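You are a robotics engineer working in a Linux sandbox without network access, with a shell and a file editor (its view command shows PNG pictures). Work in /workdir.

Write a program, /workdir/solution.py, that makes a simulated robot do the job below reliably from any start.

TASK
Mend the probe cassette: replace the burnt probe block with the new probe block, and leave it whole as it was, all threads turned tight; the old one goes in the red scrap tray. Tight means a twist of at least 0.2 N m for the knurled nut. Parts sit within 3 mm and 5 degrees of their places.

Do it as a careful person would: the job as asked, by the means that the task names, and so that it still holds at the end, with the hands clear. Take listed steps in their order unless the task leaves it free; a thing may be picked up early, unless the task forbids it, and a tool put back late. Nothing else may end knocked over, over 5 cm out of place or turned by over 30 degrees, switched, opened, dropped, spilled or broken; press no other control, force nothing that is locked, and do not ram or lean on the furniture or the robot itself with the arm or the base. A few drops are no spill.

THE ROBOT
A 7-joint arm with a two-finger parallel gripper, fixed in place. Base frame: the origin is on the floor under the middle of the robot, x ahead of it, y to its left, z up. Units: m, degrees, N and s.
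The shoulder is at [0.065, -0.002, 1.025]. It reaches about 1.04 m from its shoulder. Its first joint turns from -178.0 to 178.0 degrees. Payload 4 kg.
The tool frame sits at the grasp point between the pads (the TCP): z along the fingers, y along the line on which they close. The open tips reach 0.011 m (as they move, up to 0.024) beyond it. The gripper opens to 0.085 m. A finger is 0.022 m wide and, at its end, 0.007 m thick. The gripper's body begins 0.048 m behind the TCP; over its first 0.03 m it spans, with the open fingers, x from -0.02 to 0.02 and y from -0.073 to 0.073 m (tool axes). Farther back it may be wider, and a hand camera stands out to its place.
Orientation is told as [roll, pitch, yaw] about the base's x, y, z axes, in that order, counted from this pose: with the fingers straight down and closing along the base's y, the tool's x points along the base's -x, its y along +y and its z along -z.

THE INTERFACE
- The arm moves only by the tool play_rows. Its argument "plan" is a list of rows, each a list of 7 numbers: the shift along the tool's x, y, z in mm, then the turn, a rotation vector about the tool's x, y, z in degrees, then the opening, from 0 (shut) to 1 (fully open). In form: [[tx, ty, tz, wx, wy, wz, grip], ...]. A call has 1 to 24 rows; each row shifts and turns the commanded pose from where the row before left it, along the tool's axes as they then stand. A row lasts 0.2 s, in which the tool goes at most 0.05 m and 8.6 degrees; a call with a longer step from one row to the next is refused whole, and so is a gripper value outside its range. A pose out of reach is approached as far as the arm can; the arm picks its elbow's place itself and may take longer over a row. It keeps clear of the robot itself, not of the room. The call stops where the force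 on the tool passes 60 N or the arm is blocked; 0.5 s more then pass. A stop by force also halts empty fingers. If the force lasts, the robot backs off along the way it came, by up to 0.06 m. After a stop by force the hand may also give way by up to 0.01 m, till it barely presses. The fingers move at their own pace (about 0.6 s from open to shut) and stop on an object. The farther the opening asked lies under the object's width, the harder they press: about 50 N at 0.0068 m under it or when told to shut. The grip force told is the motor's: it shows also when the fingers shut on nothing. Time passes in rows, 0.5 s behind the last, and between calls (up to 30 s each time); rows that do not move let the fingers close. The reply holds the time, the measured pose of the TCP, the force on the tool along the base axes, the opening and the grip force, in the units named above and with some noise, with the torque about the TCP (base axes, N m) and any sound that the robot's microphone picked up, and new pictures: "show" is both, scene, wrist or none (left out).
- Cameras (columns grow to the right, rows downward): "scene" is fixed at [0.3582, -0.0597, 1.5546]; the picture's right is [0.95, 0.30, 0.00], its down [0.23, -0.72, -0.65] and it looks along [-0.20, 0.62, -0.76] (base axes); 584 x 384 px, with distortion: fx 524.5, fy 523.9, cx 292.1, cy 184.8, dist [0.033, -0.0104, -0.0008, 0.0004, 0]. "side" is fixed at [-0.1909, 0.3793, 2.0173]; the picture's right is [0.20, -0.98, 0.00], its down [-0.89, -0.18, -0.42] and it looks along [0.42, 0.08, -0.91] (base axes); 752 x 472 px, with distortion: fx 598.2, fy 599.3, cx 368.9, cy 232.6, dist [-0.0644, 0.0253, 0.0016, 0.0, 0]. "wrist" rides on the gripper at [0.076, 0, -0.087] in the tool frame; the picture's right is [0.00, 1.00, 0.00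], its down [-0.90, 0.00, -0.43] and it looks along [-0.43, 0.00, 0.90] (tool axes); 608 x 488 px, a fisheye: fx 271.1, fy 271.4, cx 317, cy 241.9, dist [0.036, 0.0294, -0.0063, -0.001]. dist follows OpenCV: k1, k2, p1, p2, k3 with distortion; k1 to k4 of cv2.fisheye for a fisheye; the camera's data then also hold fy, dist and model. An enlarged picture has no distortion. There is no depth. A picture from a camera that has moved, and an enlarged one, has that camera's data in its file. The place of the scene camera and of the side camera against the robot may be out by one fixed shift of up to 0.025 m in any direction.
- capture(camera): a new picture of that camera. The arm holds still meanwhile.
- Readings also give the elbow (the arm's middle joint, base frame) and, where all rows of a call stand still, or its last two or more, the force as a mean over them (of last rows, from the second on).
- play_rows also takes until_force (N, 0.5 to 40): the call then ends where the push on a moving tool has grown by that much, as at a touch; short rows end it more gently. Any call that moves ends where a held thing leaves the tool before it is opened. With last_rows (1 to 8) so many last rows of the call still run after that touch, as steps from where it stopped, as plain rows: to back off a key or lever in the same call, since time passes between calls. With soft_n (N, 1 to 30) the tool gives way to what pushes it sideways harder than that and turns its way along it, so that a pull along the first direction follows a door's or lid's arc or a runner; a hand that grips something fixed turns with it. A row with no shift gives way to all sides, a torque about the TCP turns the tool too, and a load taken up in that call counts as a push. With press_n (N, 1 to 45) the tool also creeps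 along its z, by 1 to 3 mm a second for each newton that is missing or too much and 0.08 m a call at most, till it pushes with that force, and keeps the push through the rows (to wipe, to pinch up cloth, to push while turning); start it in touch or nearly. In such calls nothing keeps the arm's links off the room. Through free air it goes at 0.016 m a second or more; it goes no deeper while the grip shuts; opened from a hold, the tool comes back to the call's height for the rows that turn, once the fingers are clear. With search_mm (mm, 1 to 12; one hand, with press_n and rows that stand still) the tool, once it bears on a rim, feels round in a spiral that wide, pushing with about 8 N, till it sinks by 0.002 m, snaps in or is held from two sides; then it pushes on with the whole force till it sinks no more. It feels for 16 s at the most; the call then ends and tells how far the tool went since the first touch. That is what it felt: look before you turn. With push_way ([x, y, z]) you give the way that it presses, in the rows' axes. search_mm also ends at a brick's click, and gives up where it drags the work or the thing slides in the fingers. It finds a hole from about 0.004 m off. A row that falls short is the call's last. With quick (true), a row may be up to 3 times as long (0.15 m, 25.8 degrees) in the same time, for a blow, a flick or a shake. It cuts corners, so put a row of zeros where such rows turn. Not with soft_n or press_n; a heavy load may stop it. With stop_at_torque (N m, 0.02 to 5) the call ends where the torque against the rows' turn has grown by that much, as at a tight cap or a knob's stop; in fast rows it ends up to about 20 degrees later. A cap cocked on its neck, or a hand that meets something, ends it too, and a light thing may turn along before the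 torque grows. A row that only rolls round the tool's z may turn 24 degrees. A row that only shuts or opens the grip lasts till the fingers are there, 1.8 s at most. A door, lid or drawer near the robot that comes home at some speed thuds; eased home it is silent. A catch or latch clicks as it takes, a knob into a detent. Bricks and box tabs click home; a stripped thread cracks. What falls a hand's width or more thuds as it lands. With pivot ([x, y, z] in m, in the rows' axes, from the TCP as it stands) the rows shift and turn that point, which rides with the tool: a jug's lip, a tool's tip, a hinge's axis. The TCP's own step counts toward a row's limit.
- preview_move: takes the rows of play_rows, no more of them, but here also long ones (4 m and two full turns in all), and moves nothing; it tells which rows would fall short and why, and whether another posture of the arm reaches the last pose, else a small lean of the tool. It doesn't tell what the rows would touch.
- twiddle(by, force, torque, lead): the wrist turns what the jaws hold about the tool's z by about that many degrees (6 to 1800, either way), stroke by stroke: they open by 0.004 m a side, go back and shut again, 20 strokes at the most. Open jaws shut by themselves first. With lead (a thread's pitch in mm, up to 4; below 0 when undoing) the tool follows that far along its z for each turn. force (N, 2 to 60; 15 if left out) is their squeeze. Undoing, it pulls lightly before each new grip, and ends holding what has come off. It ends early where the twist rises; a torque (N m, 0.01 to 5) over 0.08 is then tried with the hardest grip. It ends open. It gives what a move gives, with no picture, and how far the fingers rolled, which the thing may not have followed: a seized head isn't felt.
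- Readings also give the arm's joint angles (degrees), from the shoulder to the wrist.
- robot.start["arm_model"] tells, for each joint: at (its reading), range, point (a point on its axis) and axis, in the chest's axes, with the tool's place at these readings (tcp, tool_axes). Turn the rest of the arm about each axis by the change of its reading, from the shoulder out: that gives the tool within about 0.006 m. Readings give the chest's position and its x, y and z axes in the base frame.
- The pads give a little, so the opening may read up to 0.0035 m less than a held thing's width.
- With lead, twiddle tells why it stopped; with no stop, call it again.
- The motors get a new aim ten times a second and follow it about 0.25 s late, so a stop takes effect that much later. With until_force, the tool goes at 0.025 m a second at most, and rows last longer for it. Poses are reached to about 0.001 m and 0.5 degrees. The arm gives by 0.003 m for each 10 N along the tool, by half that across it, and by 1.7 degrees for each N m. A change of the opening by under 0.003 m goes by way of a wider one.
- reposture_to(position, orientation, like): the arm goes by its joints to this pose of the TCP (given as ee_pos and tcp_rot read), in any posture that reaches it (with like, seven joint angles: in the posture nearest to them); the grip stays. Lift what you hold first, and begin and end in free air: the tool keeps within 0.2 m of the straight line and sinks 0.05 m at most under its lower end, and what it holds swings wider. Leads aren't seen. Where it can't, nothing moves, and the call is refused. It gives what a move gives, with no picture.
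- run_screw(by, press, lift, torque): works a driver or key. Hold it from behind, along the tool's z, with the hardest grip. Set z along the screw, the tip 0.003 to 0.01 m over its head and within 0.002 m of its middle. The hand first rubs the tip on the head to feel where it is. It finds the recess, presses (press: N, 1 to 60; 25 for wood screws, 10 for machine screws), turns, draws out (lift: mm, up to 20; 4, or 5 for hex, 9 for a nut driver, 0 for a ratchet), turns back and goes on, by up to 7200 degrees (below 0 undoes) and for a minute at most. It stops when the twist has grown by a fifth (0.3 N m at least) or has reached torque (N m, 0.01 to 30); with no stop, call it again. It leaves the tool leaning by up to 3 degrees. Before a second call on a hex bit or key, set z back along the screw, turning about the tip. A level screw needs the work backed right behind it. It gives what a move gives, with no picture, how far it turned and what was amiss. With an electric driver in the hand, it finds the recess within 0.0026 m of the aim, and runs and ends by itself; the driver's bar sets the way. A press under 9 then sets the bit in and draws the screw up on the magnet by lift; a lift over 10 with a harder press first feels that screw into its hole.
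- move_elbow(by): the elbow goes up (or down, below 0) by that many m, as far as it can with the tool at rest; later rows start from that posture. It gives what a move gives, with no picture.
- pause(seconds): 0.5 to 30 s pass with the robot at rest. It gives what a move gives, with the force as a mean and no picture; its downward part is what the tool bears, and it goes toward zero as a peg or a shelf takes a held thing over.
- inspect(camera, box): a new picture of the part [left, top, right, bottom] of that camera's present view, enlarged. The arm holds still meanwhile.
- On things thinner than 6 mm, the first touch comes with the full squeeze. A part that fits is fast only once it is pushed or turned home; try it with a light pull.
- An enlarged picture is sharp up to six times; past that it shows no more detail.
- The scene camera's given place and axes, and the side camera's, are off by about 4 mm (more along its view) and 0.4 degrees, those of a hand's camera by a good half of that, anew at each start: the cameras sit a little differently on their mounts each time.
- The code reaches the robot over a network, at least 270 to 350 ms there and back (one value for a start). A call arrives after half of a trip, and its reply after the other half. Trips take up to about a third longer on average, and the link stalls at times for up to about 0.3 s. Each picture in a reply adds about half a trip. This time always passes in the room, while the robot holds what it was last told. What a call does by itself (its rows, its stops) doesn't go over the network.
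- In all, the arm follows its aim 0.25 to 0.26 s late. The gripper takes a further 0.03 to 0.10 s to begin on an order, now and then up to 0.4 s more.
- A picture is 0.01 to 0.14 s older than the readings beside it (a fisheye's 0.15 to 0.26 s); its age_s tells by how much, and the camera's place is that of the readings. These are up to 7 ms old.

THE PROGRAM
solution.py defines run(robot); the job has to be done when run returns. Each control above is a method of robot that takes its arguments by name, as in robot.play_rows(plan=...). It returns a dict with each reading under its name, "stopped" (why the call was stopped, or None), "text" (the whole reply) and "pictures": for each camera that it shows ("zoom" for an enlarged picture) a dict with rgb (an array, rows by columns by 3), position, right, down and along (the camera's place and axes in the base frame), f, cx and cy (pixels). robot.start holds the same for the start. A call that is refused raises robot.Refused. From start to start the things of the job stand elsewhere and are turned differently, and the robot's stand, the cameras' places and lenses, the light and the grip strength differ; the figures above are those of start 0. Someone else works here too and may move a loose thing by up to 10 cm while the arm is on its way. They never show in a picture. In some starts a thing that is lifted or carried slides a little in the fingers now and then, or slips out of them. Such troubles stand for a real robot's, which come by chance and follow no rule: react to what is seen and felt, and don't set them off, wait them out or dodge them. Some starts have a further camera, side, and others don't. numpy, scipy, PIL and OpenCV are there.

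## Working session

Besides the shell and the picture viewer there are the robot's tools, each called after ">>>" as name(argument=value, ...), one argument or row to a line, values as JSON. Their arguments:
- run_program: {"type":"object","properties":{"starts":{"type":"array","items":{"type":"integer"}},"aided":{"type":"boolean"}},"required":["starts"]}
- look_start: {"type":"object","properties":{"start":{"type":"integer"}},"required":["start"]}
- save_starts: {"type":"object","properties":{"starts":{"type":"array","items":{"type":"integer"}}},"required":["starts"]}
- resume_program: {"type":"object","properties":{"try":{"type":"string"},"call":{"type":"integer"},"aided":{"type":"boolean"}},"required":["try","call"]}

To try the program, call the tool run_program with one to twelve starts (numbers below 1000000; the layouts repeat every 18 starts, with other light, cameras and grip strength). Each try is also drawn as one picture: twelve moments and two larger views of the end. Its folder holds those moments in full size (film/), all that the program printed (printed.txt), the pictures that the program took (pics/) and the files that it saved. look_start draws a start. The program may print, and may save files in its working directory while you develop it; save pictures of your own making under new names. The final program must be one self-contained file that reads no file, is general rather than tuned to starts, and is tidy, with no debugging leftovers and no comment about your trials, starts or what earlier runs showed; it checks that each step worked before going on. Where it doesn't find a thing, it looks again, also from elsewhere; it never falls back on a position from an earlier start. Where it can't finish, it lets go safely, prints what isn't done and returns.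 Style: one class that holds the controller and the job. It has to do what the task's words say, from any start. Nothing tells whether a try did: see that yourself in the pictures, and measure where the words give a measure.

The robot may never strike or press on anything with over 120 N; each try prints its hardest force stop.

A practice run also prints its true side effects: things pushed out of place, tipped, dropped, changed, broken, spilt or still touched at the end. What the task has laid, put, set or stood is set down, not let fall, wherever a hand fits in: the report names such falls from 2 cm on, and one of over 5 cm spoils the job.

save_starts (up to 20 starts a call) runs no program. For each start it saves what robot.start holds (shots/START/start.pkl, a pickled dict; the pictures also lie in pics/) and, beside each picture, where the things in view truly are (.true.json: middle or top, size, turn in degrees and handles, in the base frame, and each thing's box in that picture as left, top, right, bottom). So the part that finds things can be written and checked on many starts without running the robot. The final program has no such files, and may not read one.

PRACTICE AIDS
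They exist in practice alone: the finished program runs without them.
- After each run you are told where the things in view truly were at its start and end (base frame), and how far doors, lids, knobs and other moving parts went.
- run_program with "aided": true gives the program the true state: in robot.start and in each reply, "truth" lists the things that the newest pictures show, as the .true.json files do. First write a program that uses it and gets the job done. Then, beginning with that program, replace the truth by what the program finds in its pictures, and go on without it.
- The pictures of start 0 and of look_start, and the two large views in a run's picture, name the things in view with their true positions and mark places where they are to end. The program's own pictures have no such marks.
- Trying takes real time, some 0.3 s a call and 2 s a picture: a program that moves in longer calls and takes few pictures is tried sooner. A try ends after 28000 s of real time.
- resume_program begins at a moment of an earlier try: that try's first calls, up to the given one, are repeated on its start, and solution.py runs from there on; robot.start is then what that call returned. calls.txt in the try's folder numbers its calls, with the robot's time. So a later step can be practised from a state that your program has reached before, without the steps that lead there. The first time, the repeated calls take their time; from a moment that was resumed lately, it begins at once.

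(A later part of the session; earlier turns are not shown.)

>>> run_program(
  starts=[0,1,2,3,4,5,6,9,12,13],
  aided=true,
)

```text
start 0: the program ran to its end; ended at 758 s after 387 calls; force stops 0; side effects: none; picture: runs/024_start0/film.png
truly, at the start (base frame, m): probe block middle [0.206, 0.554, 0.775], turned -45.0 degrees; probe block middle [0.257, 0.503, 0.775], turned -45.0 degrees; new probe block middle [0.105, 0.618, 0.761], turned 115.0 degrees; retainer plate middle [0.232, 0.529, 0.782], turned -45.0 degrees; guide plate middle [0.232, 0.529, 0.793], turned -45.0 degrees; knurled nut middle [0.18, 0.581, 0.799], turned -45.0 degrees; knurled nut middle [0.284, 0.477, 0.799], turned -45.0 degrees; burnt probe block middle [0.232, 0.529, 0.775], turned -45.0 degrees; red scrap tray top [0.444, 0.444, 0.744], turned -45.0 degrees
truly, at the end (base frame, m): probe block middle [0.206, 0.554, 0.775], turned -45.0 degrees; probe block middle [0.257, 0.503, 0.775], turned -45.0 degrees; new probe block middle [0.232, 0.528, 0.775], turned 135.0 degrees; retainer plate middle [0.319, 0.585, 0.744], turned -45.0 degrees; guide plate middle [0.16, 0.377, 0.747], turned -45.0 degrees; knurled nut middle [0.08, 0.504, 0.749], turned -75.0 degrees; knurled nut middle [0.337, 0.378, 0.749], turned -164.0 degrees; burnt probe block middle [0.446, 0.44, 0.765], turned -142.0 degrees; red scrap tray top [0.444, 0.444, 0.744], turned -45.0 degrees; scrap tray middle [0.444, 0.444, 0.752], turned -45.0 degrees; leaflet middle [0.467, 0.757, 0.873], turned -30.0 degrees
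the knurled nut slipped out of the fingers
the guide plate slipped out of the fingers
Stopped: TEST OVER. Not done: put the retainer plate back; put the guide plate back; tighten the first nut; tighten the second nut; check the whole.

start 1: the program ran to its end; ended at 787 s after 412 calls; force stops 0; side effects: none; picture: runs/024_start1/film.png
truly, at the start (base frame, m): probe block middle [0.206, 0.554, 0.775], turned -45.0 degrees; probe block middle [0.257, 0.503, 0.775], turned -45.0 degrees; new probe block middle [0.251, 0.651, 0.761], turned -9.0 degrees; retainer plate middle [0.232, 0.529, 0.782], turned -45.0 degrees; guide plate middle [0.232, 0.529, 0.793], turned -45.0 degrees; knurled nut middle [0.18, 0.581, 0.799], turned -45.0 degrees; knurled nut middle [0.284, 0.477, 0.799], turned -45.0 degrees; burnt probe block middle [0.232, 0.529, 0.775], turned -45.0 degrees; red scrap tray top [0.444, 0.444, 0.744], turned -45.0 degrees; scrap tray middle [0.444, 0.444, 0.752], turned -45.0 degrees; power relay middle [0.674, 0.2, 0.757], turned -55.0 degrees
truly, at the end (base frame, m): 
the knurled nut slipped out of the fingers
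the retainer plate slipped out of the fingers
the burnt probe block slipped out of the fingers
the burnt probe block slipped out of the fingers
Stopped: there is no place for the new probe block. Not done: seat the new block; put the retainer plate back; put the guide plate back; tighten the first nut; tighten the second nut; check the whole.

start 2: the program ran to its end; ended at 804 s after 389 calls; force stops 0; side effects: none; picture: runs/024_start2/film.png
truly, at the start (base frame, m): probe block middle [0.277, 0.625, 0.775], turned -45.0 degrees; probe block middle [0.328, 0.574, 0.775], turned -45.0 degrees; new probe block middle [0.129, 0.638, 0.761], turned -113.0 degrees; retainer plate middle [0.303, 0.6, 0.782], turned -45.0 degrees; guide plate middle [0.303, 0.6, 0.793], turned -45.0 degrees; knurled nut middle [0.25, 0.652, 0.799], turned -45.0 degrees; knurled nut middle [0.355, 0.547, 0.799], turned -45.0 degrees; burnt probe block middle [0.303, 0.6, 0.775], turned -45.0 degrees; red scrap tray top [0.515, 0.515, 0.744], turned -45.0 degrees
truly, at the end (base frame, m): probe block middle [0.277, 0.625, 0.775], turned -45.0 degrees; probe block middle [0.328, 0.574, 0.775], turned -45.0 degrees; new probe block middle [0.303, 0.6, 0.775], turned -45.0 degrees; retainer plate middle [0.086, 0.56, 0.744], turned -45.0 degrees; guide plate middle [0.28, 0.465, 0.747], turned -45.0 degrees; knurled nut middle [0.184, 0.575, 0.749], turned 105.0 degrees; knurled nut middle [0.407, 0.449, 0.749], turned 74.0 degrees; burnt probe block middle [0.522, 0.507, 0.765], turned -45.0 degrees; red scrap tray top [0.522, 0.508, 0.744], turned -44.0 degrees; scrap tray middle [0.522, 0.508, 0.752], turned -44.0 degrees; leaflet middle [0.501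, 0.789, 0.873], turned -45.0 degrees
the burnt probe block slipped out of the fingers
Stopped: TEST OVER. Not done: put the retainer plate back; put the guide plate back; tighten the first nut; tighten the second nut; check the whole.

start 3: the program ran to its end; ended at 1088 s after 555 calls; force stops 0; side effects: none; picture: runs/024_start3/film.png
truly, at the start (base frame, m): probe block middle [0.348, 0.554, 0.775], turned -45.0 degrees; probe block middle [0.399, 0.503, 0.775], turned -45.0 degrees; new probe block middle [0.355, 0.773, 0.761], turned 143.0 degrees; retainer plate middle [0.373, 0.529, 0.782], turned -45.0 degrees; guide plate middle [0.373, 0.529, 0.793], turned -45.0 degrees; knurled nut middle [0.321, 0.581, 0.799], turned -45.0 degrees; knurled nut middle [0.426, 0.477, 0.799], turned -45.0 degrees; burnt probe block middle [0.373, 0.529, 0.775], turned -45.0 degrees; red scrap tray top [0.585, 0.444, 0.744], turned -45.0 degrees
truly, at the end (base frame, m): probe block middle [0.348, 0.554, 0.775], turned -45.0 degrees; probe block middle [0.399, 0.504, 0.775], turned -45.0 degrees; new probe block middle [0.373, 0.529, 0.775], turned -46.0 degrees; retainer plate middle [0.445, 0.297, 0.744], turned -45.0 degrees; guide plate middle [0.253, 0.424, 0.747], turned -45.0 degrees; knurled nut middle [0.206, 0.568, 0.749], turned 105.0 degrees; knurled nut middle [0.478, 0.377, 0.749], turned 165.0 degrees; burnt probe block middle [0.586, 0.445, 0.765], turned 135.0 degrees; red scrap tray top [0.585, 0.444, 0.744], turned -45.0 degrees; scrap tray middle [0.585, 0.444, 0.752], turned -45.0 degrees; leaflet middle [0.598, 0.761, 0.873], turned -39.0 degrees
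the guide plate slipped out of the fingers
the retainer plate slipped out of the fingers
the burnt probe block slipped out of the fingers
Stopped: TEST OVER. Not done: put the retainer plate back; put the guide plate back; tighten the first nut; tighten the second nut; check the whole.

start 4: the program ran to its end; ended at 751 s after 372 calls; force stops 0; side effects: none; picture: runs/024_start4/film.png
truly, at the start (base frame, m): probe block middle [0.313, 0.519, 0.775], turned -45.0 degrees; probe block middle [0.363, 0.468, 0.775], turned -45.0 degrees; new probe block middle [0.435, 0.642, 0.761], turned 75.0 degrees; retainer plate middle [0.338, 0.494, 0.782], turned -45.0 degrees; guide plate middle [0.338, 0.494, 0.793], turned -45.0 degrees; knurled nut middle [0.286, 0.546, 0.799], turned -45.0 degrees; knurled nut middle [0.39, 0.441, 0.799], turned -45.0 degrees; burnt probe block middle [0.338, 0.494, 0.775], turned -45.0 degrees; red scrap tray top [0.55, 0.409, 0.744], turned -45.0 degrees; scrap tray middle [0.55, 0.409, 0.752], turned -45.0 degrees
truly, at the end (base frame, m): probe block middle [0.313, 0.519, 0.775], turned -46.0 degrees; probe block middle [0.364, 0.468, 0.775], turned -45.0 degrees; new probe block middle [0.339, 0.494, 0.775], turned 135.0 degrees; retainer plate middle [0.41, 0.246, 0.744], turned -45.0 degrees; guide plate middle [0.249, 0.404, 0.747], turned -47.0 degrees; knurled nut middle [0.188, 0.58, 0.749], turned -135.0 degrees; knurled nut middle [0.456, 0.325, 0.749], turned -105.0 degrees; burnt probe block middle [0.551, 0.407, 0.765], turned -142.0 degrees; red scrap tray top [0.55, 0.409, 0.744], turned -45.0 degrees; scrap tray middle [0.55, 0.409, 0.752], turned -45.0 degrees; leaflet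 middle [0.581, 0.745, 0.873], turned -48.0 degrees
the knurled nut slipped out of the fingers
the retainer plate slipped out of the fingers
Stopped: TEST OVER. Not done: put the retainer plate back; put the guide plate back; tighten the first nut; tighten the second nut; check the whole.

start 5: the program ran to its end; ended at 832 s after 437 calls; force stops 0; side effects: none; picture: runs/024_start5/film.png
truly, at the start (base frame, m): probe block middle [0.206, 0.554, 0.775], turned -45.0 degrees; probe block middle [0.257, 0.503, 0.775], turned -45.0 degrees; new probe block middle [0.243, 0.72, 0.761], turned -170.0 degrees; retainer plate middle [0.232, 0.529, 0.782], turned -45.0 degrees; guide plate middle [0.232, 0.529, 0.793], turned -45.0 degrees; knurled nut middle [0.18, 0.581, 0.799], turned -45.0 degrees; knurled nut middle [0.284, 0.477, 0.799], turned -45.0 degrees; burnt probe block middle [0.232, 0.529, 0.775], turned -45.0 degrees; red scrap tray top [0.444, 0.444, 0.744], turned -45.0 degrees
truly, at the end (base frame, m): probe block middle [0.206, 0.554, 0.775], turned -45.0 degrees; probe block middle [0.257, 0.503, 0.775], turned -45.0 degrees; new probe block middle [0.231, 0.529, 0.775], turned -45.0 degrees; retainer plate middle [0.329, 0.58, 0.744], turned -43.0 degrees; guide plate middle [0.144, 0.442, 0.747], turned -45.0 degrees; knurled nut middle [0.08, 0.586, 0.749], turned 75.0 degrees; knurled nut middle [0.337, 0.377, 0.749], turned 75.0 degrees; burnt probe block middle [0.445, 0.444, 0.765], turned -45.0 degrees; red scrap tray top [0.444, 0.444, 0.744], turned -45.0 degrees; scrap tray middle [0.444, 0.444, 0.752], turned -45.0 degrees; leaflet middle [0.438, 0.728, 0.873], turned -45.0 degrees
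the burnt probe block slipped out of the fingers
the new probe block slipped out of the fingers
Stopped: TEST OVER. Not done: put the retainer plate back; put the guide plate back; tighten the first nut; tighten the second nut; check the whole.

start 6: the program ran to its end; ended at 602 s after 296 calls; force stops 0; side effects: probe scrap was pushed out of place; picture: runs/024_start6/film.png
truly, at the start (base frame, m): probe block middle [0.277, 0.554, 0.775], turned -45.0 degrees; probe block middle [0.328, 0.503, 0.775], turned -45.0 degrees; new probe block middle [0.348, 0.663, 0.761], turned 114.0 degrees; retainer plate middle [0.303, 0.529, 0.782], turned -45.0 degrees; guide plate middle [0.303, 0.529, 0.793], turned -45.0 degrees; knurled nut middle [0.25, 0.581, 0.799], turned -45.0 degrees; knurled nut middle [0.355, 0.477, 0.799], turned -45.0 degrees; burnt probe block middle [0.303, 0.529, 0.775], turned -45.0 degrees; red scrap tray top [0.515, 0.444, 0.744], turned -45.0 degrees; scrap tray middle [0.515, 0.444, 0.752], turned -45.0 degrees; power relay middle [0.745, 0.2, 0.757], turned -55.0 degrees; power relay middle [0.794, 0.25, 0.757], turned -50.0 degrees
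truly, at the end (base frame, m): probe block middle [0.278, 0.554, 0.775], turned -45.0 degrees; probe block middle [0.328, 0.503, 0.775], turned -45.0 degrees; new probe block middle [0.348, 0.663, 0.761], turned 114.0 degrees; retainer plate middle [0.038, 0.569, 0.744], turned -45.0 degrees; guide plate middle [0.198, 0.409, 0.747], turned -45.0 degrees; knurled nut middle [0.135, 0.585, 0.749], turned -135.0 degrees; knurled nut middle [0.313, 0.363, 0.751], turned 176.0 degrees; burnt probe block middle [0.344, 0.344, 0.761], turned -120.0 degrees; red scrap tray top [0.573, 0.401, 0.744], turned -39.0 degrees; scrap tray middle [0.573, 0.401, 0.752], turned -39.0 degrees; leaflet middle [0.517, 0.748, 0.873], turned -52.0 degrees; power relay middle [0.745, 0.2, 0.757], turned -55.0 degrees
the guide plate slipped out of the fingers
Stopped: the burnt probe block cannot be set down. Not done: put the burnt block in the tray; seat the new block; put the retainer plate back; put the guide plate back; tighten the first nut; tighten the second nut; check the whole.

start 9: the program ran to its end; ended at 1213 s after 634 calls; force stops 0; side effects: none; picture: runs/024_start9/film.png
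truly, at the start (base frame, m): probe block middle [0.348, 0.625, 0.775], turned -45.0 degrees; probe block middle [0.399, 0.574, 0.775], turned -45.0 degrees; new probe block middle [0.235, 0.549, 0.761], turned -95.0 degrees; retainer plate middle [0.373, 0.6, 0.782], turned -45.0 degrees; guide plate middle [0.373, 0.6, 0.793], turned -45.0 degrees; knurled nut middle [0.321, 0.652, 0.799], turned -45.0 degrees; knurled nut middle [0.426, 0.547, 0.799], turned -45.0 degrees; burnt probe block middle [0.373, 0.6, 0.775], turned -45.0 degrees; red scrap tray top [0.585, 0.515, 0.744], turned -45.0 degrees
truly, at the end (base frame, m): probe block middle [0.348, 0.625, 0.775], turned -45.0 degrees; probe block middle [0.399, 0.574, 0.775], turned -45.0 degrees; new probe block middle [0.373, 0.599, 0.775], turned -45.0 degrees; retainer plate middle [0.109, 0.608, 0.744], turned -45.0 degrees; guide plate middle [0.367, 0.383, 0.747], turned -45.0 degrees; knurled nut middle [0.293, 0.52, 0.749], turned 84.0 degrees; knurled nut middle [0.494, 0.385, 0.749], turned 103.0 degrees; burnt probe block middle [0.573, 0.502, 0.765], turned 45.0 degrees; red scrap tray top [0.586, 0.515, 0.744], turned -45.0 degrees; scrap tray middle [0.586, 0.515, 0.752], turned -45.0 degrees; leaflet middle [0.581, 0.804, 0.873], turned -52.0 degrees
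the knurled nut slipped out of the fingers
the guide plate slipped out of the fingers
the burnt probe block slipped out of the fingers
Stopped: TEST OVER. Not done: put the retainer plate back; put the guide plate back; tighten the first nut; tighten the second nut; check the whole.

start 12: the program ran to its end; ended at 1025 s after 558 calls; force stops 0; side effects: none; picture: runs/024_start12/film.png
truly, at the start (base frame, m): probe block middle [0.419, 0.554, 0.775], turned -45.0 degrees; probe block middle [0.47, 0.503, 0.775], turned -45.0 degrees; new probe block middle [0.26, 0.614, 0.761], turned -36.0 degrees; retainer plate middle [0.444, 0.529, 0.782], turned -45.0 degrees; guide plate middle [0.444, 0.529, 0.793], turned -45.0 degrees; knurled nut middle [0.392, 0.581, 0.799], turned -45.0 degrees; knurled nut middle [0.496, 0.477, 0.799], turned -45.0 degrees; burnt probe block middle [0.444, 0.529, 0.775], turned -45.0 degrees; red scrap tray top [0.656, 0.444, 0.744], turned -45.0 degrees
truly, at the end (base frame, m): probe block middle [0.419, 0.554, 0.775], turned -45.0 degrees; probe block middle [0.47, 0.503, 0.775], turned -45.0 degrees; new probe block middle [0.444, 0.529, 0.775], turned -45.0 degrees; retainer plate middle [0.612, 0.217, 0.744], turned -45.0 degrees; guide plate middle [0.372, 0.457, 0.747], turned -45.0 degrees; knurled nut middle [0.29, 0.439, 0.749], turned -41.0 degrees; knurled nut middle [0.532, 0.376, 0.749], turned 45.0 degrees; burnt probe block middle [0.656, 0.445, 0.765], turned -136.0 degrees; red scrap tray top [0.656, 0.444, 0.744], turned -45.0 degrees; scrap tray middle [0.656, 0.444, 0.752], turned -45.0 degrees; leaflet middle [0.634, 0.719, 0.873], turned -47.0 degrees
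the knurled nut slipped out of the fingers
the knurled nut slipped out of the fingers
the knurled nut slipped out of the fingers
the retainer plate slipped out of the fingers
the retainer plate slipped out of the fingers
the retainer plate slipped out of the fingers
the burnt probe block slipped out of the fingers
the new probe block slipped out of the fingers
Stopped: TEST OVER. Not done: put the retainer plate back; put the guide plate back; tighten the first nut; tighten the second nut; check the whole.

start 13: the program ran to its end; ended at 994 s after 557 calls; force stops 0; side effects: none; picture: runs/024_start13/film.png
truly, at the start (base frame, m): probe block middle [0.488, 0.246, 0.775], turned -90.0 degrees; probe block middle [0.488, 0.174, 0.775], turned -90.0 degrees; new probe block middle [0.41, 0.466, 0.761], turned 13.0 degrees; retainer plate middle [0.488, 0.21, 0.782], turned -90.0 degrees; guide plate middle [0.488, 0.21, 0.793], turned -90.0 degrees; knurled nut middle [0.488, 0.284, 0.799], turned -90.0 degrees; knurled nut middle [0.488, 0.136, 0.799], turned -90.0 degrees; burnt probe block middle [0.488, 0.21, 0.775], turned -90.0 degrees; red scrap tray top [0.578, 0.0, 0.744], turned -90.0 degrees; scrap tray middle [0.578, 0.0, 0.752], turned -90.0 degrees
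truly, at the end (base frame, m): probe block middle [0.488, 0.246, 0.775], turned -90.0 degrees; probe block middle [0.488, 0.174, 0.775], turned -90.0 degrees; new probe block middle [0.488, 0.21, 0.775], turned 90.0 degrees; retainer plate middle [0.624, 0.186, 0.744], turned -90.0 degrees; guide plate middle [0.335, 0.266, 0.747], turned -90.0 degrees; knurled nut middle [0.32, 0.411, 0.749], turned -15.0 degrees; knurled nut middle [0.527, -0.134, 0.749], turned 134.0 degrees; burnt probe block middle [0.579, 0.0, 0.765], turned -90.0 degrees; red scrap tray top [0.578, 0.0, 0.744], turned -90.0 degrees; scrap tray middle [0.578, 0.0, 0.752], turned -90.0 degrees; leaflet middle [0.822, 0.21, 0.873], turned -98.0 degrees
the knurled nut slipped out of the fingers
the knurled nut slipped out of the fingers
the guide plate slipped out of the fingers
the retainer plate slipped out of the fingers
the burnt probe block slipped out of the fingers
Stopped: TEST OVER. Not done: put the retainer plate back; put the guide plate back; tighten the first nut; tighten the second nut; check the whole.
```

```bash
cd /workdir && grep -H "NUDGE" runs/024_*/log.txt | cut -c1-170; echo; n=$(grep -n "GRIP burnt" runs/024_start6/log.txt | head -1 | cut -d: -f1); tail -n +$n runs/024_start6/log.txt | cut -c1-215 | head -75
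```

```text
runs/024_start0/log.txt:  342.5 #143 NUDGE knurled nut rel [ 80.87 137.32  12.56] tilt 90 push [-51.92  30.08   0.  ] lean 0 6.1s
runs/024_start1/log.txt:  327.3 #135 NUDGE knurled nut rel [169.43  31.95   9.  ] tilt 180 push [ 29.79 -52.08   0.  ] lean 0 6.4s
runs/024_start1/log.txt:  657.8 #334 NUDGE burnt probe block rel [-135.96  -91.11   21.5 ] tilt 0 push [ 57.87 -15.86   0.  ] lean 0 2.2s
runs/024_start12/log.txt:  860.4 #457 NUDGE new probe block rel [125.95  59.19  10.  ] tilt 90 push [ 42.48 -42.37  -0.  ] lean 0 3.6s
runs/024_start13/log.txt:  201.8 #95 NUDGE knurled nut rel [-208.77   -0.84   12.56] tilt 90 push [57.98 15.44  0.  ] lean 0 3.3s
runs/024_start13/log.txt:  470.9 #231 NUDGE knurled nut rel [171.03  -4.56   9.  ] tilt 180 push [ 42.36 -42.49   0.  ] lean 0 6.6s
runs/024_start13/log.txt:  811.8 #453 NUDGE burnt probe block rel [-119.58  -99.16   10.  ] tilt 90 push [ 7.84 28.96 -0.  ] lean 0 1.5s
runs/024_start2/log.txt:  541.2 #242 NUDGE burnt probe block rel [-121.42 -135.61   10.  ] tilt 90 push [-0.18 60.   -0.  ] lean 8 3.7s
runs/024_start3/log.txt:  620.7 #300 NUDGE burnt probe block rel [  0.66 -70.43  21.5 ] tilt 0 push [-58.02 -15.27  -0.  ] lean 0 2.8s
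runs/024_start3/log.txt:  885.6 #445 NUDGE new probe block rel [190.93  22.12  21.5 ] tilt 0 push [-42.61 -42.24  -0.  ] lean 0 4.6s
runs/024_start4/log.txt:  203.6 #90 NUDGE knurled nut rel [-143.35   24.26   11.71] tilt 50 push [ 0.23 60.    0.  ] lean 0 5.7s
runs/024_start5/log.txt:  495.4 #228 NUDGE burnt probe block rel [ -3.36 -65.95  21.5 ] tilt 0 push [60.    0.02  0.  ] lean 0 2.7s
runs/024_start9/log.txt:  715.6 #352 NUDGE burnt probe block rel [ -0.37 -64.09  21.5 ] tilt 0 push [-57.99 -15.41  -0.  ] lean 8 2.4s
runs/024_start9/log.txt:  750.0 #374 NUDGE burnt probe block rel [-55.56 -80.68  10.  ] tilt 90 push [-54.     0.11  -0.  ] lean 8 2.4s
runs/024_start9/log.txt:  782.9 #394 NUDGE burnt probe block rel [-101.99  -80.74   10.  ] tilt 90 push [17.38 -4.69  0.  ] lean 4 1.6s
runs/024_start9/log.txt:  811.5 #412 NUDGE burnt probe block rel [-96.13 -80.51  10.  ] tilt 90 push [60.   -0.12  0.  ] lean 4 2.2s
runs/024_start9/log.txt:  848.7 #434 NUDGE burnt probe block rel [-46.35 -81.58  11.89] tilt 88 push [-28.96   7.82  -0.  ] lean 8 3.1s
runs/024_start9/log.txt: 1119.9 #580 NUDGE new probe block rel [ 12.79 178.64  21.5 ] tilt 0 push [52.19 13.87  0.  ] lean 0 4.1s

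  497.6 #234 GRIP burnt probe block -> in the scrap tray: w 32 open 48 cost 0.00 lean 0 twist 69 strain 0.3 0.1s
  501.4 #238   see ov35 burnt probe block ok s 0.81 c 0.69 n 11 0.2s [301.8 529.4 756.1] yaw 134.5 tilt 0.9 centre [302.15 529.46 777.63] TRUE [303. 529. 775.] -45.0 0
  501.4 #238      kept [301.8 529.4 756.1] yaw 134.5 tilt 0.9 centre [302.15 529.46 777.63]
  511.5 #244    play 13 {'until_force': 4} tcp [304.3 530.6 788.1] F [0.5, -0.4, 0.1] Tz -0.01 w 0.0486 0.0  
  518.5 #251   see ov36 burnt probe block ok s 0.79 c 0.62 n 52 0.4s [302.7 527.6 753.9] yaw 133.9 tilt 0.8 centre [302.77 527.92 775.42] TRUE [302. 528. 776.] -45.0 1
  518.5 #251   load 0.726027397260274 tcp-in-part [ 0.08  0.36 33.96] z [  0.05   0.   -57.3 ] y [  0.  -57.3  -0. ] centre [301.82 529.54 777.63]
  521.8 #252    play 6 {'until_force': 12} tcp [302.1 530.2 805. ] F [0.6, 0.3, -0.1] Tz 0.0 w 0.0321 37.1  
  521.8 #252   pick True width 0.0321 37.1
  523.3 #254   see ov37 burnt probe block ok s 0.82 c 0.67 n 52 0.5s [303.1 528.2 768.8] yaw 134.0 tilt 1.2 centre [302.98 528.58 790.33] TRUE [303. 529. 790.] -45.0 1
  523.3 #254   load 0.8238636363636364 tcp-in-part [ 1.58 -0.1  36.11] z [  1.5    0.   -57.28] y [  0.  -57.3  -0. ] centre [302.98 528.58 790.33]
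  523.3 #254 GOAL burnt probe block in the scrap tray [514.7 444.0 743.4] yaw 45.0 tilt 0.0 rel [-210.11  -89.92] lean 1 twist 0 strain 0.1 0.0s
  526.6 #255 INJECT burnt probe block from [ -1. -31.  29.] 4/38
  530.1 #257   carry False 0.1s
  531.5 #259   see ov38 burnt probe block NO s 0.48 c 0.71 n 52 0.4s [332.7 565.8 772.5] yaw 143.0 tilt 15.6 centre [330.22 571.07 793.17] TRUE [337. 562. 779.] -45.0 18
  531.5 #259   load 0.0 tcp-in-part [ 1.58 -0.1  36.11] z [  1.5    0.   -57.28] y [  0.  -57.3  -0. ] centre [336.78 560.88 789.93]
  531.5 #259 GOAL burnt probe block in the scrap tray [514.7 444.0 743.4] yaw 45.0 tilt 0.0 rel [-210.11  -89.92] lean 1 twist 0 strain 0.1 0.0s
  543.9 #261    play 29 {'until_force': 10} tcp [515.  444.3 816.8] F [-0.1, -0.3, -0.6] Tz 0.04 w 0.0296 26.5  
  543.9 #261   carry True 0.1s
  545.3 #263   see ov39 scrap tray NO s 0.17 c 0.76 n 11 0.2s [548.6 423.5 739.7] yaw 47.0 tilt 3.5 centre [549.39 423.46 751.88] TRUE [573. 401. 752.] -39.0 0
  545.3 #265   see ov40 burnt probe block NO s 0.40 c 0.73 n 52 0.5s [512.5 446.1 774.6] yaw 45.0 tilt 10.2 centre [516.02 447.42 795.78] TRUE [516. 443. 792.] -135.0 16
  545.3 #265   load 0.0 tcp-in-part [ 1.58 -0.1  36.11] z [  1.5    0.   -57.28] y [  0.  -57.3  -0. ] centre [514.27 443.15 802.11]
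  545.3 #265 GOAL burnt probe block aside [342.6 344.9 739.4] yaw 60.0 tilt 0.0 rel [-158.16  101.75] lean 1 twist 9 strain 0.2 0.0s
  557.5 #266    play 29 {'until_force': 10} tcp [383.3 370.1 802.2] F [-0.1, 0.1, 1.0] Tz 0.02 w 0.0292 23.7 STOP stopped in row 23: the force on the tool changed by as much as was asked; the commanded pose now lies
  557.5 #266   carry False 0.0s
  558.9 #268   see ov41 burnt probe block NO s 0.55 c 0.86 n 52 0.3s [378.5 368.3 760.3] yaw 67.7 tilt 41.8 centre [387.96 379.05 776.3 ] TRUE [384. 369. 776.] -124.0 14
  558.9 #268   load 0.0 tcp-in-part [ 1.58 -0.1  36.11] z [  1.5    0.   -57.28] y [  0.  -57.3  -0. ] centre [382.4  368.93 787.7 ]
  558.9 #268 GOAL burnt probe block aside [342.6 344.9 739.4] yaw 60.0 tilt 0.0 rel [-158.16  101.75] lean 1 twist 9 strain 0.2 0.0s
  561.6 #269    play 9 {'until_force': 10} tcp [384.2 370.1 802. ] F [0.5, -0.1, 1.1] Tz 0.02 w 0.0292 24.2 STOP stopped in row 1: the force on the tool changed by as much as was asked; the commanded pose now lies o
  561.6 #269   carry False 0.0s
  563.1 #271   see ov42 burnt probe block NO s 0.51 c 0.85 n 52 0.4s [378.4 370.3 762.1] yaw 65.7 tilt 39.9 centre [386.84 381.21 778.58] TRUE [383. 369. 777.] -124.0 14
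  563.1 #271   load 0.0 tcp-in-part [ 1.58 -0.1  36.11] z [  1.5    0.   -57.28] y [  0.  -57.3  -0. ] centre [382.32 369.35 787.59]
  563.1 #271 GOAL burnt probe block aside [342.6 344.9 739.4] yaw 60.0 tilt 0.0 rel [-158.16  101.75] lean 1 twist 9 strain 0.2 0.0s
  565.9 #272    play 9 {'until_force': 10} tcp [383.9 370.3 801.4] F [0.5, -0.3, 0.5] Tz 0.01 w 0.0292 24.6 STOP stopped in row 1: the force on the tool changed by as much as was asked; the commanded pose now lies o
  565.9 #272   carry False 0.0s
  567.3 #274   see ov43 burnt probe block NO s 0.52 c 0.84 n 52 0.4s [378.2 370.4 761.6] yaw 65.4 tilt 39.9 centre [386.73 381.21 778.08] TRUE [383. 369. 776.] -124.0 14
  567.3 #274   load 0.0 tcp-in-part [ 1.58 -0.1  36.11] z [  1.5    0.   -57.28] y [  0.  -57.3  -0. ] centre [382.2  369.43 787.1 ]
  567.3 #274 GOAL burnt probe block aside [342.6 344.9 739.4] yaw 60.0 tilt 0.0 rel [-158.16  101.75] lean 1 twist 9 strain 0.2 0.0s
  570.0 #275    play 9 {'until_force': 10} tcp [384.  370.6 801.4] F [0.5, -0.2, 0.7] Tz 0.0 w 0.0292 24.4 STOP stopped in row 2: the force on the tool changed by as much as was asked; the commanded pose now lies on
  570.0 #275   carry False 0.0s
  571.5 #277   see ov44 burnt probe block NO s 0.38 c 0.80 n 52 0.4s [381.8 371.2 763.5] yaw 61.5 tilt 38.4 centre [390.33 381.47 780.34] TRUE [384. 369. 776.] -123.0 15
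  571.5 #277   load 0.0 tcp-in-part [ 1.58 -0.1  36.11] z [  1.5    0.   -57.28] y [  0.  -57.3  -0. ] centre [383.   369.43 786.8 ]
  571.5 #277 GOAL burnt probe block aside [342.6 344.9 739.4] yaw 60.0 tilt 0.0 rel [-158.16  101.75] lean 1 twist 9 strain 0.2 0.0s
  574.3 #278    play 9 {'until_force': 10} tcp [384.4 370.9 800.6] F [0.1, -0.6, 0.3] Tz 0.03 w 0.0292 24.4 STOP stopped in row 2: the force on the tool changed by as much as was asked; the commanded pose now lies o
  574.3 #278   carry False 0.0s
  575.7 #280   see ov45 burnt probe block NO s 0.52 c 0.75 n 52 0.5s [384.1 376.7 769.7] yaw 62.1 tilt 16.6 centre [389.3  380.01 790.35] TRUE [385. 369. 775.] -123.0 15
  575.7 #280   load 0.0 tcp-in-part [ 1.58 -0.1  36.11] z [  1.5    0.   -57.28] y [  0.  -57.3  -0. ] centre [383.5  369.63 786.  ]
  575.7 #280 GOAL burnt probe block aside [342.6 344.9 739.4] yaw 60.0 tilt 0.0 rel [-158.16  101.75] lean 1 twist 9 strain 0.2 0.1s
  580.4 #281    play 9 {'until_force': 10} tcp [347.1 348.7 800.4] F [2.5, 2.1, 8.1] Tz -0.05 w 0.0292 24.5  
  580.4 #281   carry True 0.0s
  581.6 #282    play 3 {'until_force': 4} tcp [347.3 348.  800.9] F [1.2, -0.7, 2.0] Tz 0.04 w 0.0292 24.2 STOP stopped in row 2: the force on the tool changed by as much as was asked; the commanded pose now lies on
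  583.1 #284   see ov46 burnt probe block NO s 0.63 c 0.67 n 52 0.5s [344.8 350.1 758.4] yaw 65.5 tilt 3.5 centre [346.08 349.83 779.85] TRUE [348. 347. 775.] -120.0 15
  583.1 #284   load 0.0 tcp-in-part [ 1.58 -0.1  36.11] z [  1.5    0.   -57.28] y [  0.  -57.3  -0. ] centre [346.28 347.15 786.38]
  583.1 #284 GOAL burnt probe block aside [342.6 344.9 739.4] yaw 60.0 tilt 0.0 rel [-158.16  101.75] lean 1 twist 9 strain 0.2 0.0s
  586.3 #285    play 4 {'until_force': 10} tcp [343.8 346.9 797. ] F [0.1, -0.5, -0.6] Tz 0.01 w 0.0292 24.4  
  586.3 #285   carry True 0.0s
  587.8 #286    play 3 {'until_force': 4} tcp [343.1 347.5 790.2] F [0.1, -0.1, 0.6] Tz -0.01 w 0.0292 24.1 STOP stopped in row 3: the force on the tool changed by as much as was asked; the commanded pose now lies o
  589.3 #288   see ov47 burnt probe block NO s 0.55 c 0.74 n 52 0.4s [342.5 353.6 760.1] yaw 65.6 tilt 16.7 centre [347.57 357.08 780.68] TRUE [343. 346. 764.] -120.0 15
  589.3 #288   load 0.0 tcp-in-part [ 1.58 -0.1  36.11] z [  1.5    0.   -57.28] y [  0.  -57.3  -0. ] centre [342.32 346.04 775.59]
  589.3 #288 GOAL burnt probe block aside [342.6 344.9 739.4] yaw 60.0 tilt 0.0 rel [-158.16  101.75] lean 1 twist 9 strain 0.2 0.0s
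  592.3 #289    play 3 {'until_force': 10} tcp [342.8 346.2 798.3] F [0.0, -0.4, -1.1] Tz -0.02 w 0.0292 24.7  
  592.3 #289   carry True 0.0s
  594.0 #290    play 3 {'until_force': 4} tcp [342.9 346.2 790.1] F [-0.6, -0.9, 1.3] Tz -0.02 w 0.0292 23.6 STOP stopped in row 3: the force on the tool changed by as much as was asked; the commanded pose now lies 
  595.4 #292   see ov48 burnt probe block NO s 0.63 c 0.67 n 52 0.5s [340.7 347.5 748.2] yaw 65.5 tilt 3.7 centre [342.03 347.77 769.66] TRUE [343. 345. 765.] -120.0 14
  595.4 #292   load 0.0 tcp-in-part [ 1.58 -0.1  36.11] z [  1.5    0.   -57.28] y [  0.  -57.3  -0. ] centre [342.01 344.82 775.5 ]
  595.4 #292 PRINT Stopped: the burnt probe block cannot be set down. Not done: put the burnt block in the tray; seat the new block; put the retainer plate back; put the guide plate back; tighten the first nut; tigh
  598.2 #293    play 13 {'until_force': 4} tcp [343.1 346.3 790.1] F [-0.8, 0.4, 1.6] Tz 0.03 w 0.0292 24.9 STOP stopped in row 2: the force on the tool changed by as much as was asked; the commanded pose now lies o
  602.1 #296 END real 694
```

```bash
cd /workdir && tail -32 runs/024_start1/log.txt | cut -c1-235
```

```text
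  735.2 #380   see ov61 burnt probe block ok s 0.76 c 0.83 n 11 0.1s [448.7 442.3 744.9] yaw 135.2 tilt 1.5 centre [449.15 442.68 766.34] 
  735.2 #380      kept [448.7 442.2 744.0] yaw 135.2 tilt 0.0 centre [448.73 442.23 765.54]
  735.2 #380 PRINT done: put the burnt block in the tray
  735.2 #380 GRIP new probe block -> in its place: w 32 open 48 cost 0.00 lean 0 twist -83 strain 2.1 0.0s
  740.6 #384   see ov62 new probe block ok s 0.77 c 0.95 n 11 0.1s [250.6 650.4 740.1] yaw 170.9 tilt 4.1 centre [252.13 650.16 761.52] 
  740.6 #384      kept [250.9 650.3 740.0] yaw 171.3 tilt 0.0 centre [250.91 650.35 761.54]
  746.7 #386    play 13 {'until_force': 4} tcp [251.7 650.3 772.6] F [-1.3, -0.2, 0.5] Tz -0.04 w 0.0482 0.1  
  753.6 #393   see ov63 new probe block ok s 0.81 c 0.80 n 52 0.3s [250.2 649.6 739.9] yaw 172.1 tilt 1.2 centre [250.59 649.87 761.38] 
  753.6 #393   load 0.8168604651162791 tcp-in-part [-0.28 -0.13 33.46] z [  0.   -0.  -57.3] y [ 0.  57.3 -0. ] centre [250.91 649.91 761.54]
  756.6 #394    play 6 {'until_force': 12} tcp [251.6 650.7 787.4] F [-0.6, 0.2, 0.3] Tz -0.03 w 0.032 34.9  
  756.6 #394   pick True width 0.032 34.9
  758.1 #396   see ov64 new probe block ok s 0.80 c 0.77 n 52 0.2s [250.9 650.3 754.0] yaw 171.9 tilt 1.0 centre [251.21 650.48 775.51] 
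  758.1 #396   load 0.7113702623906706 tcp-in-part [-0.28 -0.13 33.37] z [ -0.   -0.  -57.3] y [ 0.  57.3 -0. ] centre [251.31 650.51 775.43]
  758.1 #396 GOAL new probe block in its place [231.7 528.9 754.0] yaw -44.7 tilt 0.0 rel [0. 0.] lean 0 twist 63 strain 0.3 0.0s
  764.1 #397 INJECT new probe block from [ -0. -54.  21.] 20/29
  767.6 #399   carry False 0.1s
  769.0 #401   see ov65 new probe block NO s 0.47 c 0.85 n 52 0.3s [265.0 559.4 764.1] yaw -54.8 tilt 17.2 centre [260.22 563.69 784.66] 
  769.0 #401   load 0.0 tcp-in-part [-0.28 -0.13 33.37] z [ -0.   -0.  -57.3] y [ 0.  57.3 -0. ] centre [259.32 556.76 788.63]
  769.0 #401 GOAL new probe block in its place [231.7 528.9 754.0] yaw -44.7 tilt 0.0 rel [0. 0.] lean 0 twist 63 strain 0.3 0.0s
  772.8 #402    play 7 {'until_force': 10} tcp [240.7 538.9 808.1] F [-0.2, 0.1, -1.6] Tz -0.01 w 0.0335 40.3 STOP stopped in row 6: the force on the tool changed by as much as was asked; the commanded pose now lies on the row's line, 
  772.8 #402   carry False 0.0s
  774.2 #404   see ov66 new probe block NO s 0.44 c 0.65 n 52 0.3s [229.3 536.0 772.5] yaw -46.6 tilt 35.4 centre [220.98 545.21 790.01] 
  774.2 #404   load 0.0 tcp-in-part [-0.28 -0.13 33.37] z [ -0.   -0.  -57.3] y [ 0.  57.3 -0. ] centre [241.13 539.14 796.54]
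  774.2 #404 GOAL new probe block in its place [231.7 528.9 754.0] yaw -44.7 tilt 0.0 rel [0. 0.] lean 0 twist 63 strain 0.3 0.0s
  777.2 #405    play 4 {'until_force': 10} tcp [231.4 530.5 807.3] F [-0.7, 1.1, 3.3] Tz 0.01 w 0.033 39.5  
  777.2 #405   carry True 0.0s
  778.7 #406    play 2 {'until_force': 4} tcp [229.7 529.8 806.5] F [-0.2, -0.5, -0.2] Tz 0.0 w 0.033 39.4 STOP stopped in row 2: the force on the tool changed by as much as was asked; the commanded pose now lies on the row's line, as 
  780.1 #408   see ov67 new probe block ok s 0.62 c 0.60 n 52 0.3s [228.0 533.9 778.0] yaw -44.3 tilt 47.3 centre [239.14 522.75 792.53] 
  780.1 #408   load 0.6238532110091743 tcp-in-part [-17.68  -1.44  23.09] z [ 42.2   -0.   -38.76] y [ 0.  57.3  0. ] centre [239.14 522.75 792.53]
  780.1 #408 PRINT Stopped: there is no place for the new probe block. Not done: seat the new block; put the retainer plate back; put the guide plate back; tighten the first nut; tighten the second nut; check the whole.
  782.5 #409    play 17 {'until_force': 4} tcp [230.4 529.6 806.5] F [-0.1, 0.2, 0.5] Tz 0.01 w 0.033 38.5 STOP stopped in row 2: the force on the tool changed by as much as was asked; the commanded pose now lies on the row's line, as 
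  786.4 #412 END real 892
```

```bash
cd /workdir; ls dev; wc -l dev/p1.py dev/p2.py; cat dev/build.sh
```

```text
base.py
build.sh
dbg.py
dims.py
e1.py
e2.py
e3.py
e4.py
e5.py
e6.py
e7.py
e8.py
e9.py
ed.py
geo.py
geo_old.py
m1.py
m2.py
m3.py
m4.py
m5.py
mont.py
off.py
p1.py
p1_v15.py
p1_v17.py
p1_v18.py
p2.py
p2_look.py
p2_v15.py
p2_v17.py
p2_v18.py
sol_019.py
sum.sh
t_grip.py
t_id.py
t_land.py
t_near.py
t_some.py
t_why.py
v2.py
viz.py
x_drop.py
x_nudge.py
x_slip.py
x_slip2.py
x_special.py
  511 dev/p1.py
 1037 dev/p2.py
 1548 total
#!/bin/bash
cd /workdir
if [ "$1" = final ]; then cat dev/p1.py dev/p2.py > solution.py; else cat dev/p1.py dev/p2.py dev/dbg.py $@ > solution.py; fi
python -c "import solution" && wc -l solution.py; rm -rf __pycache__
```

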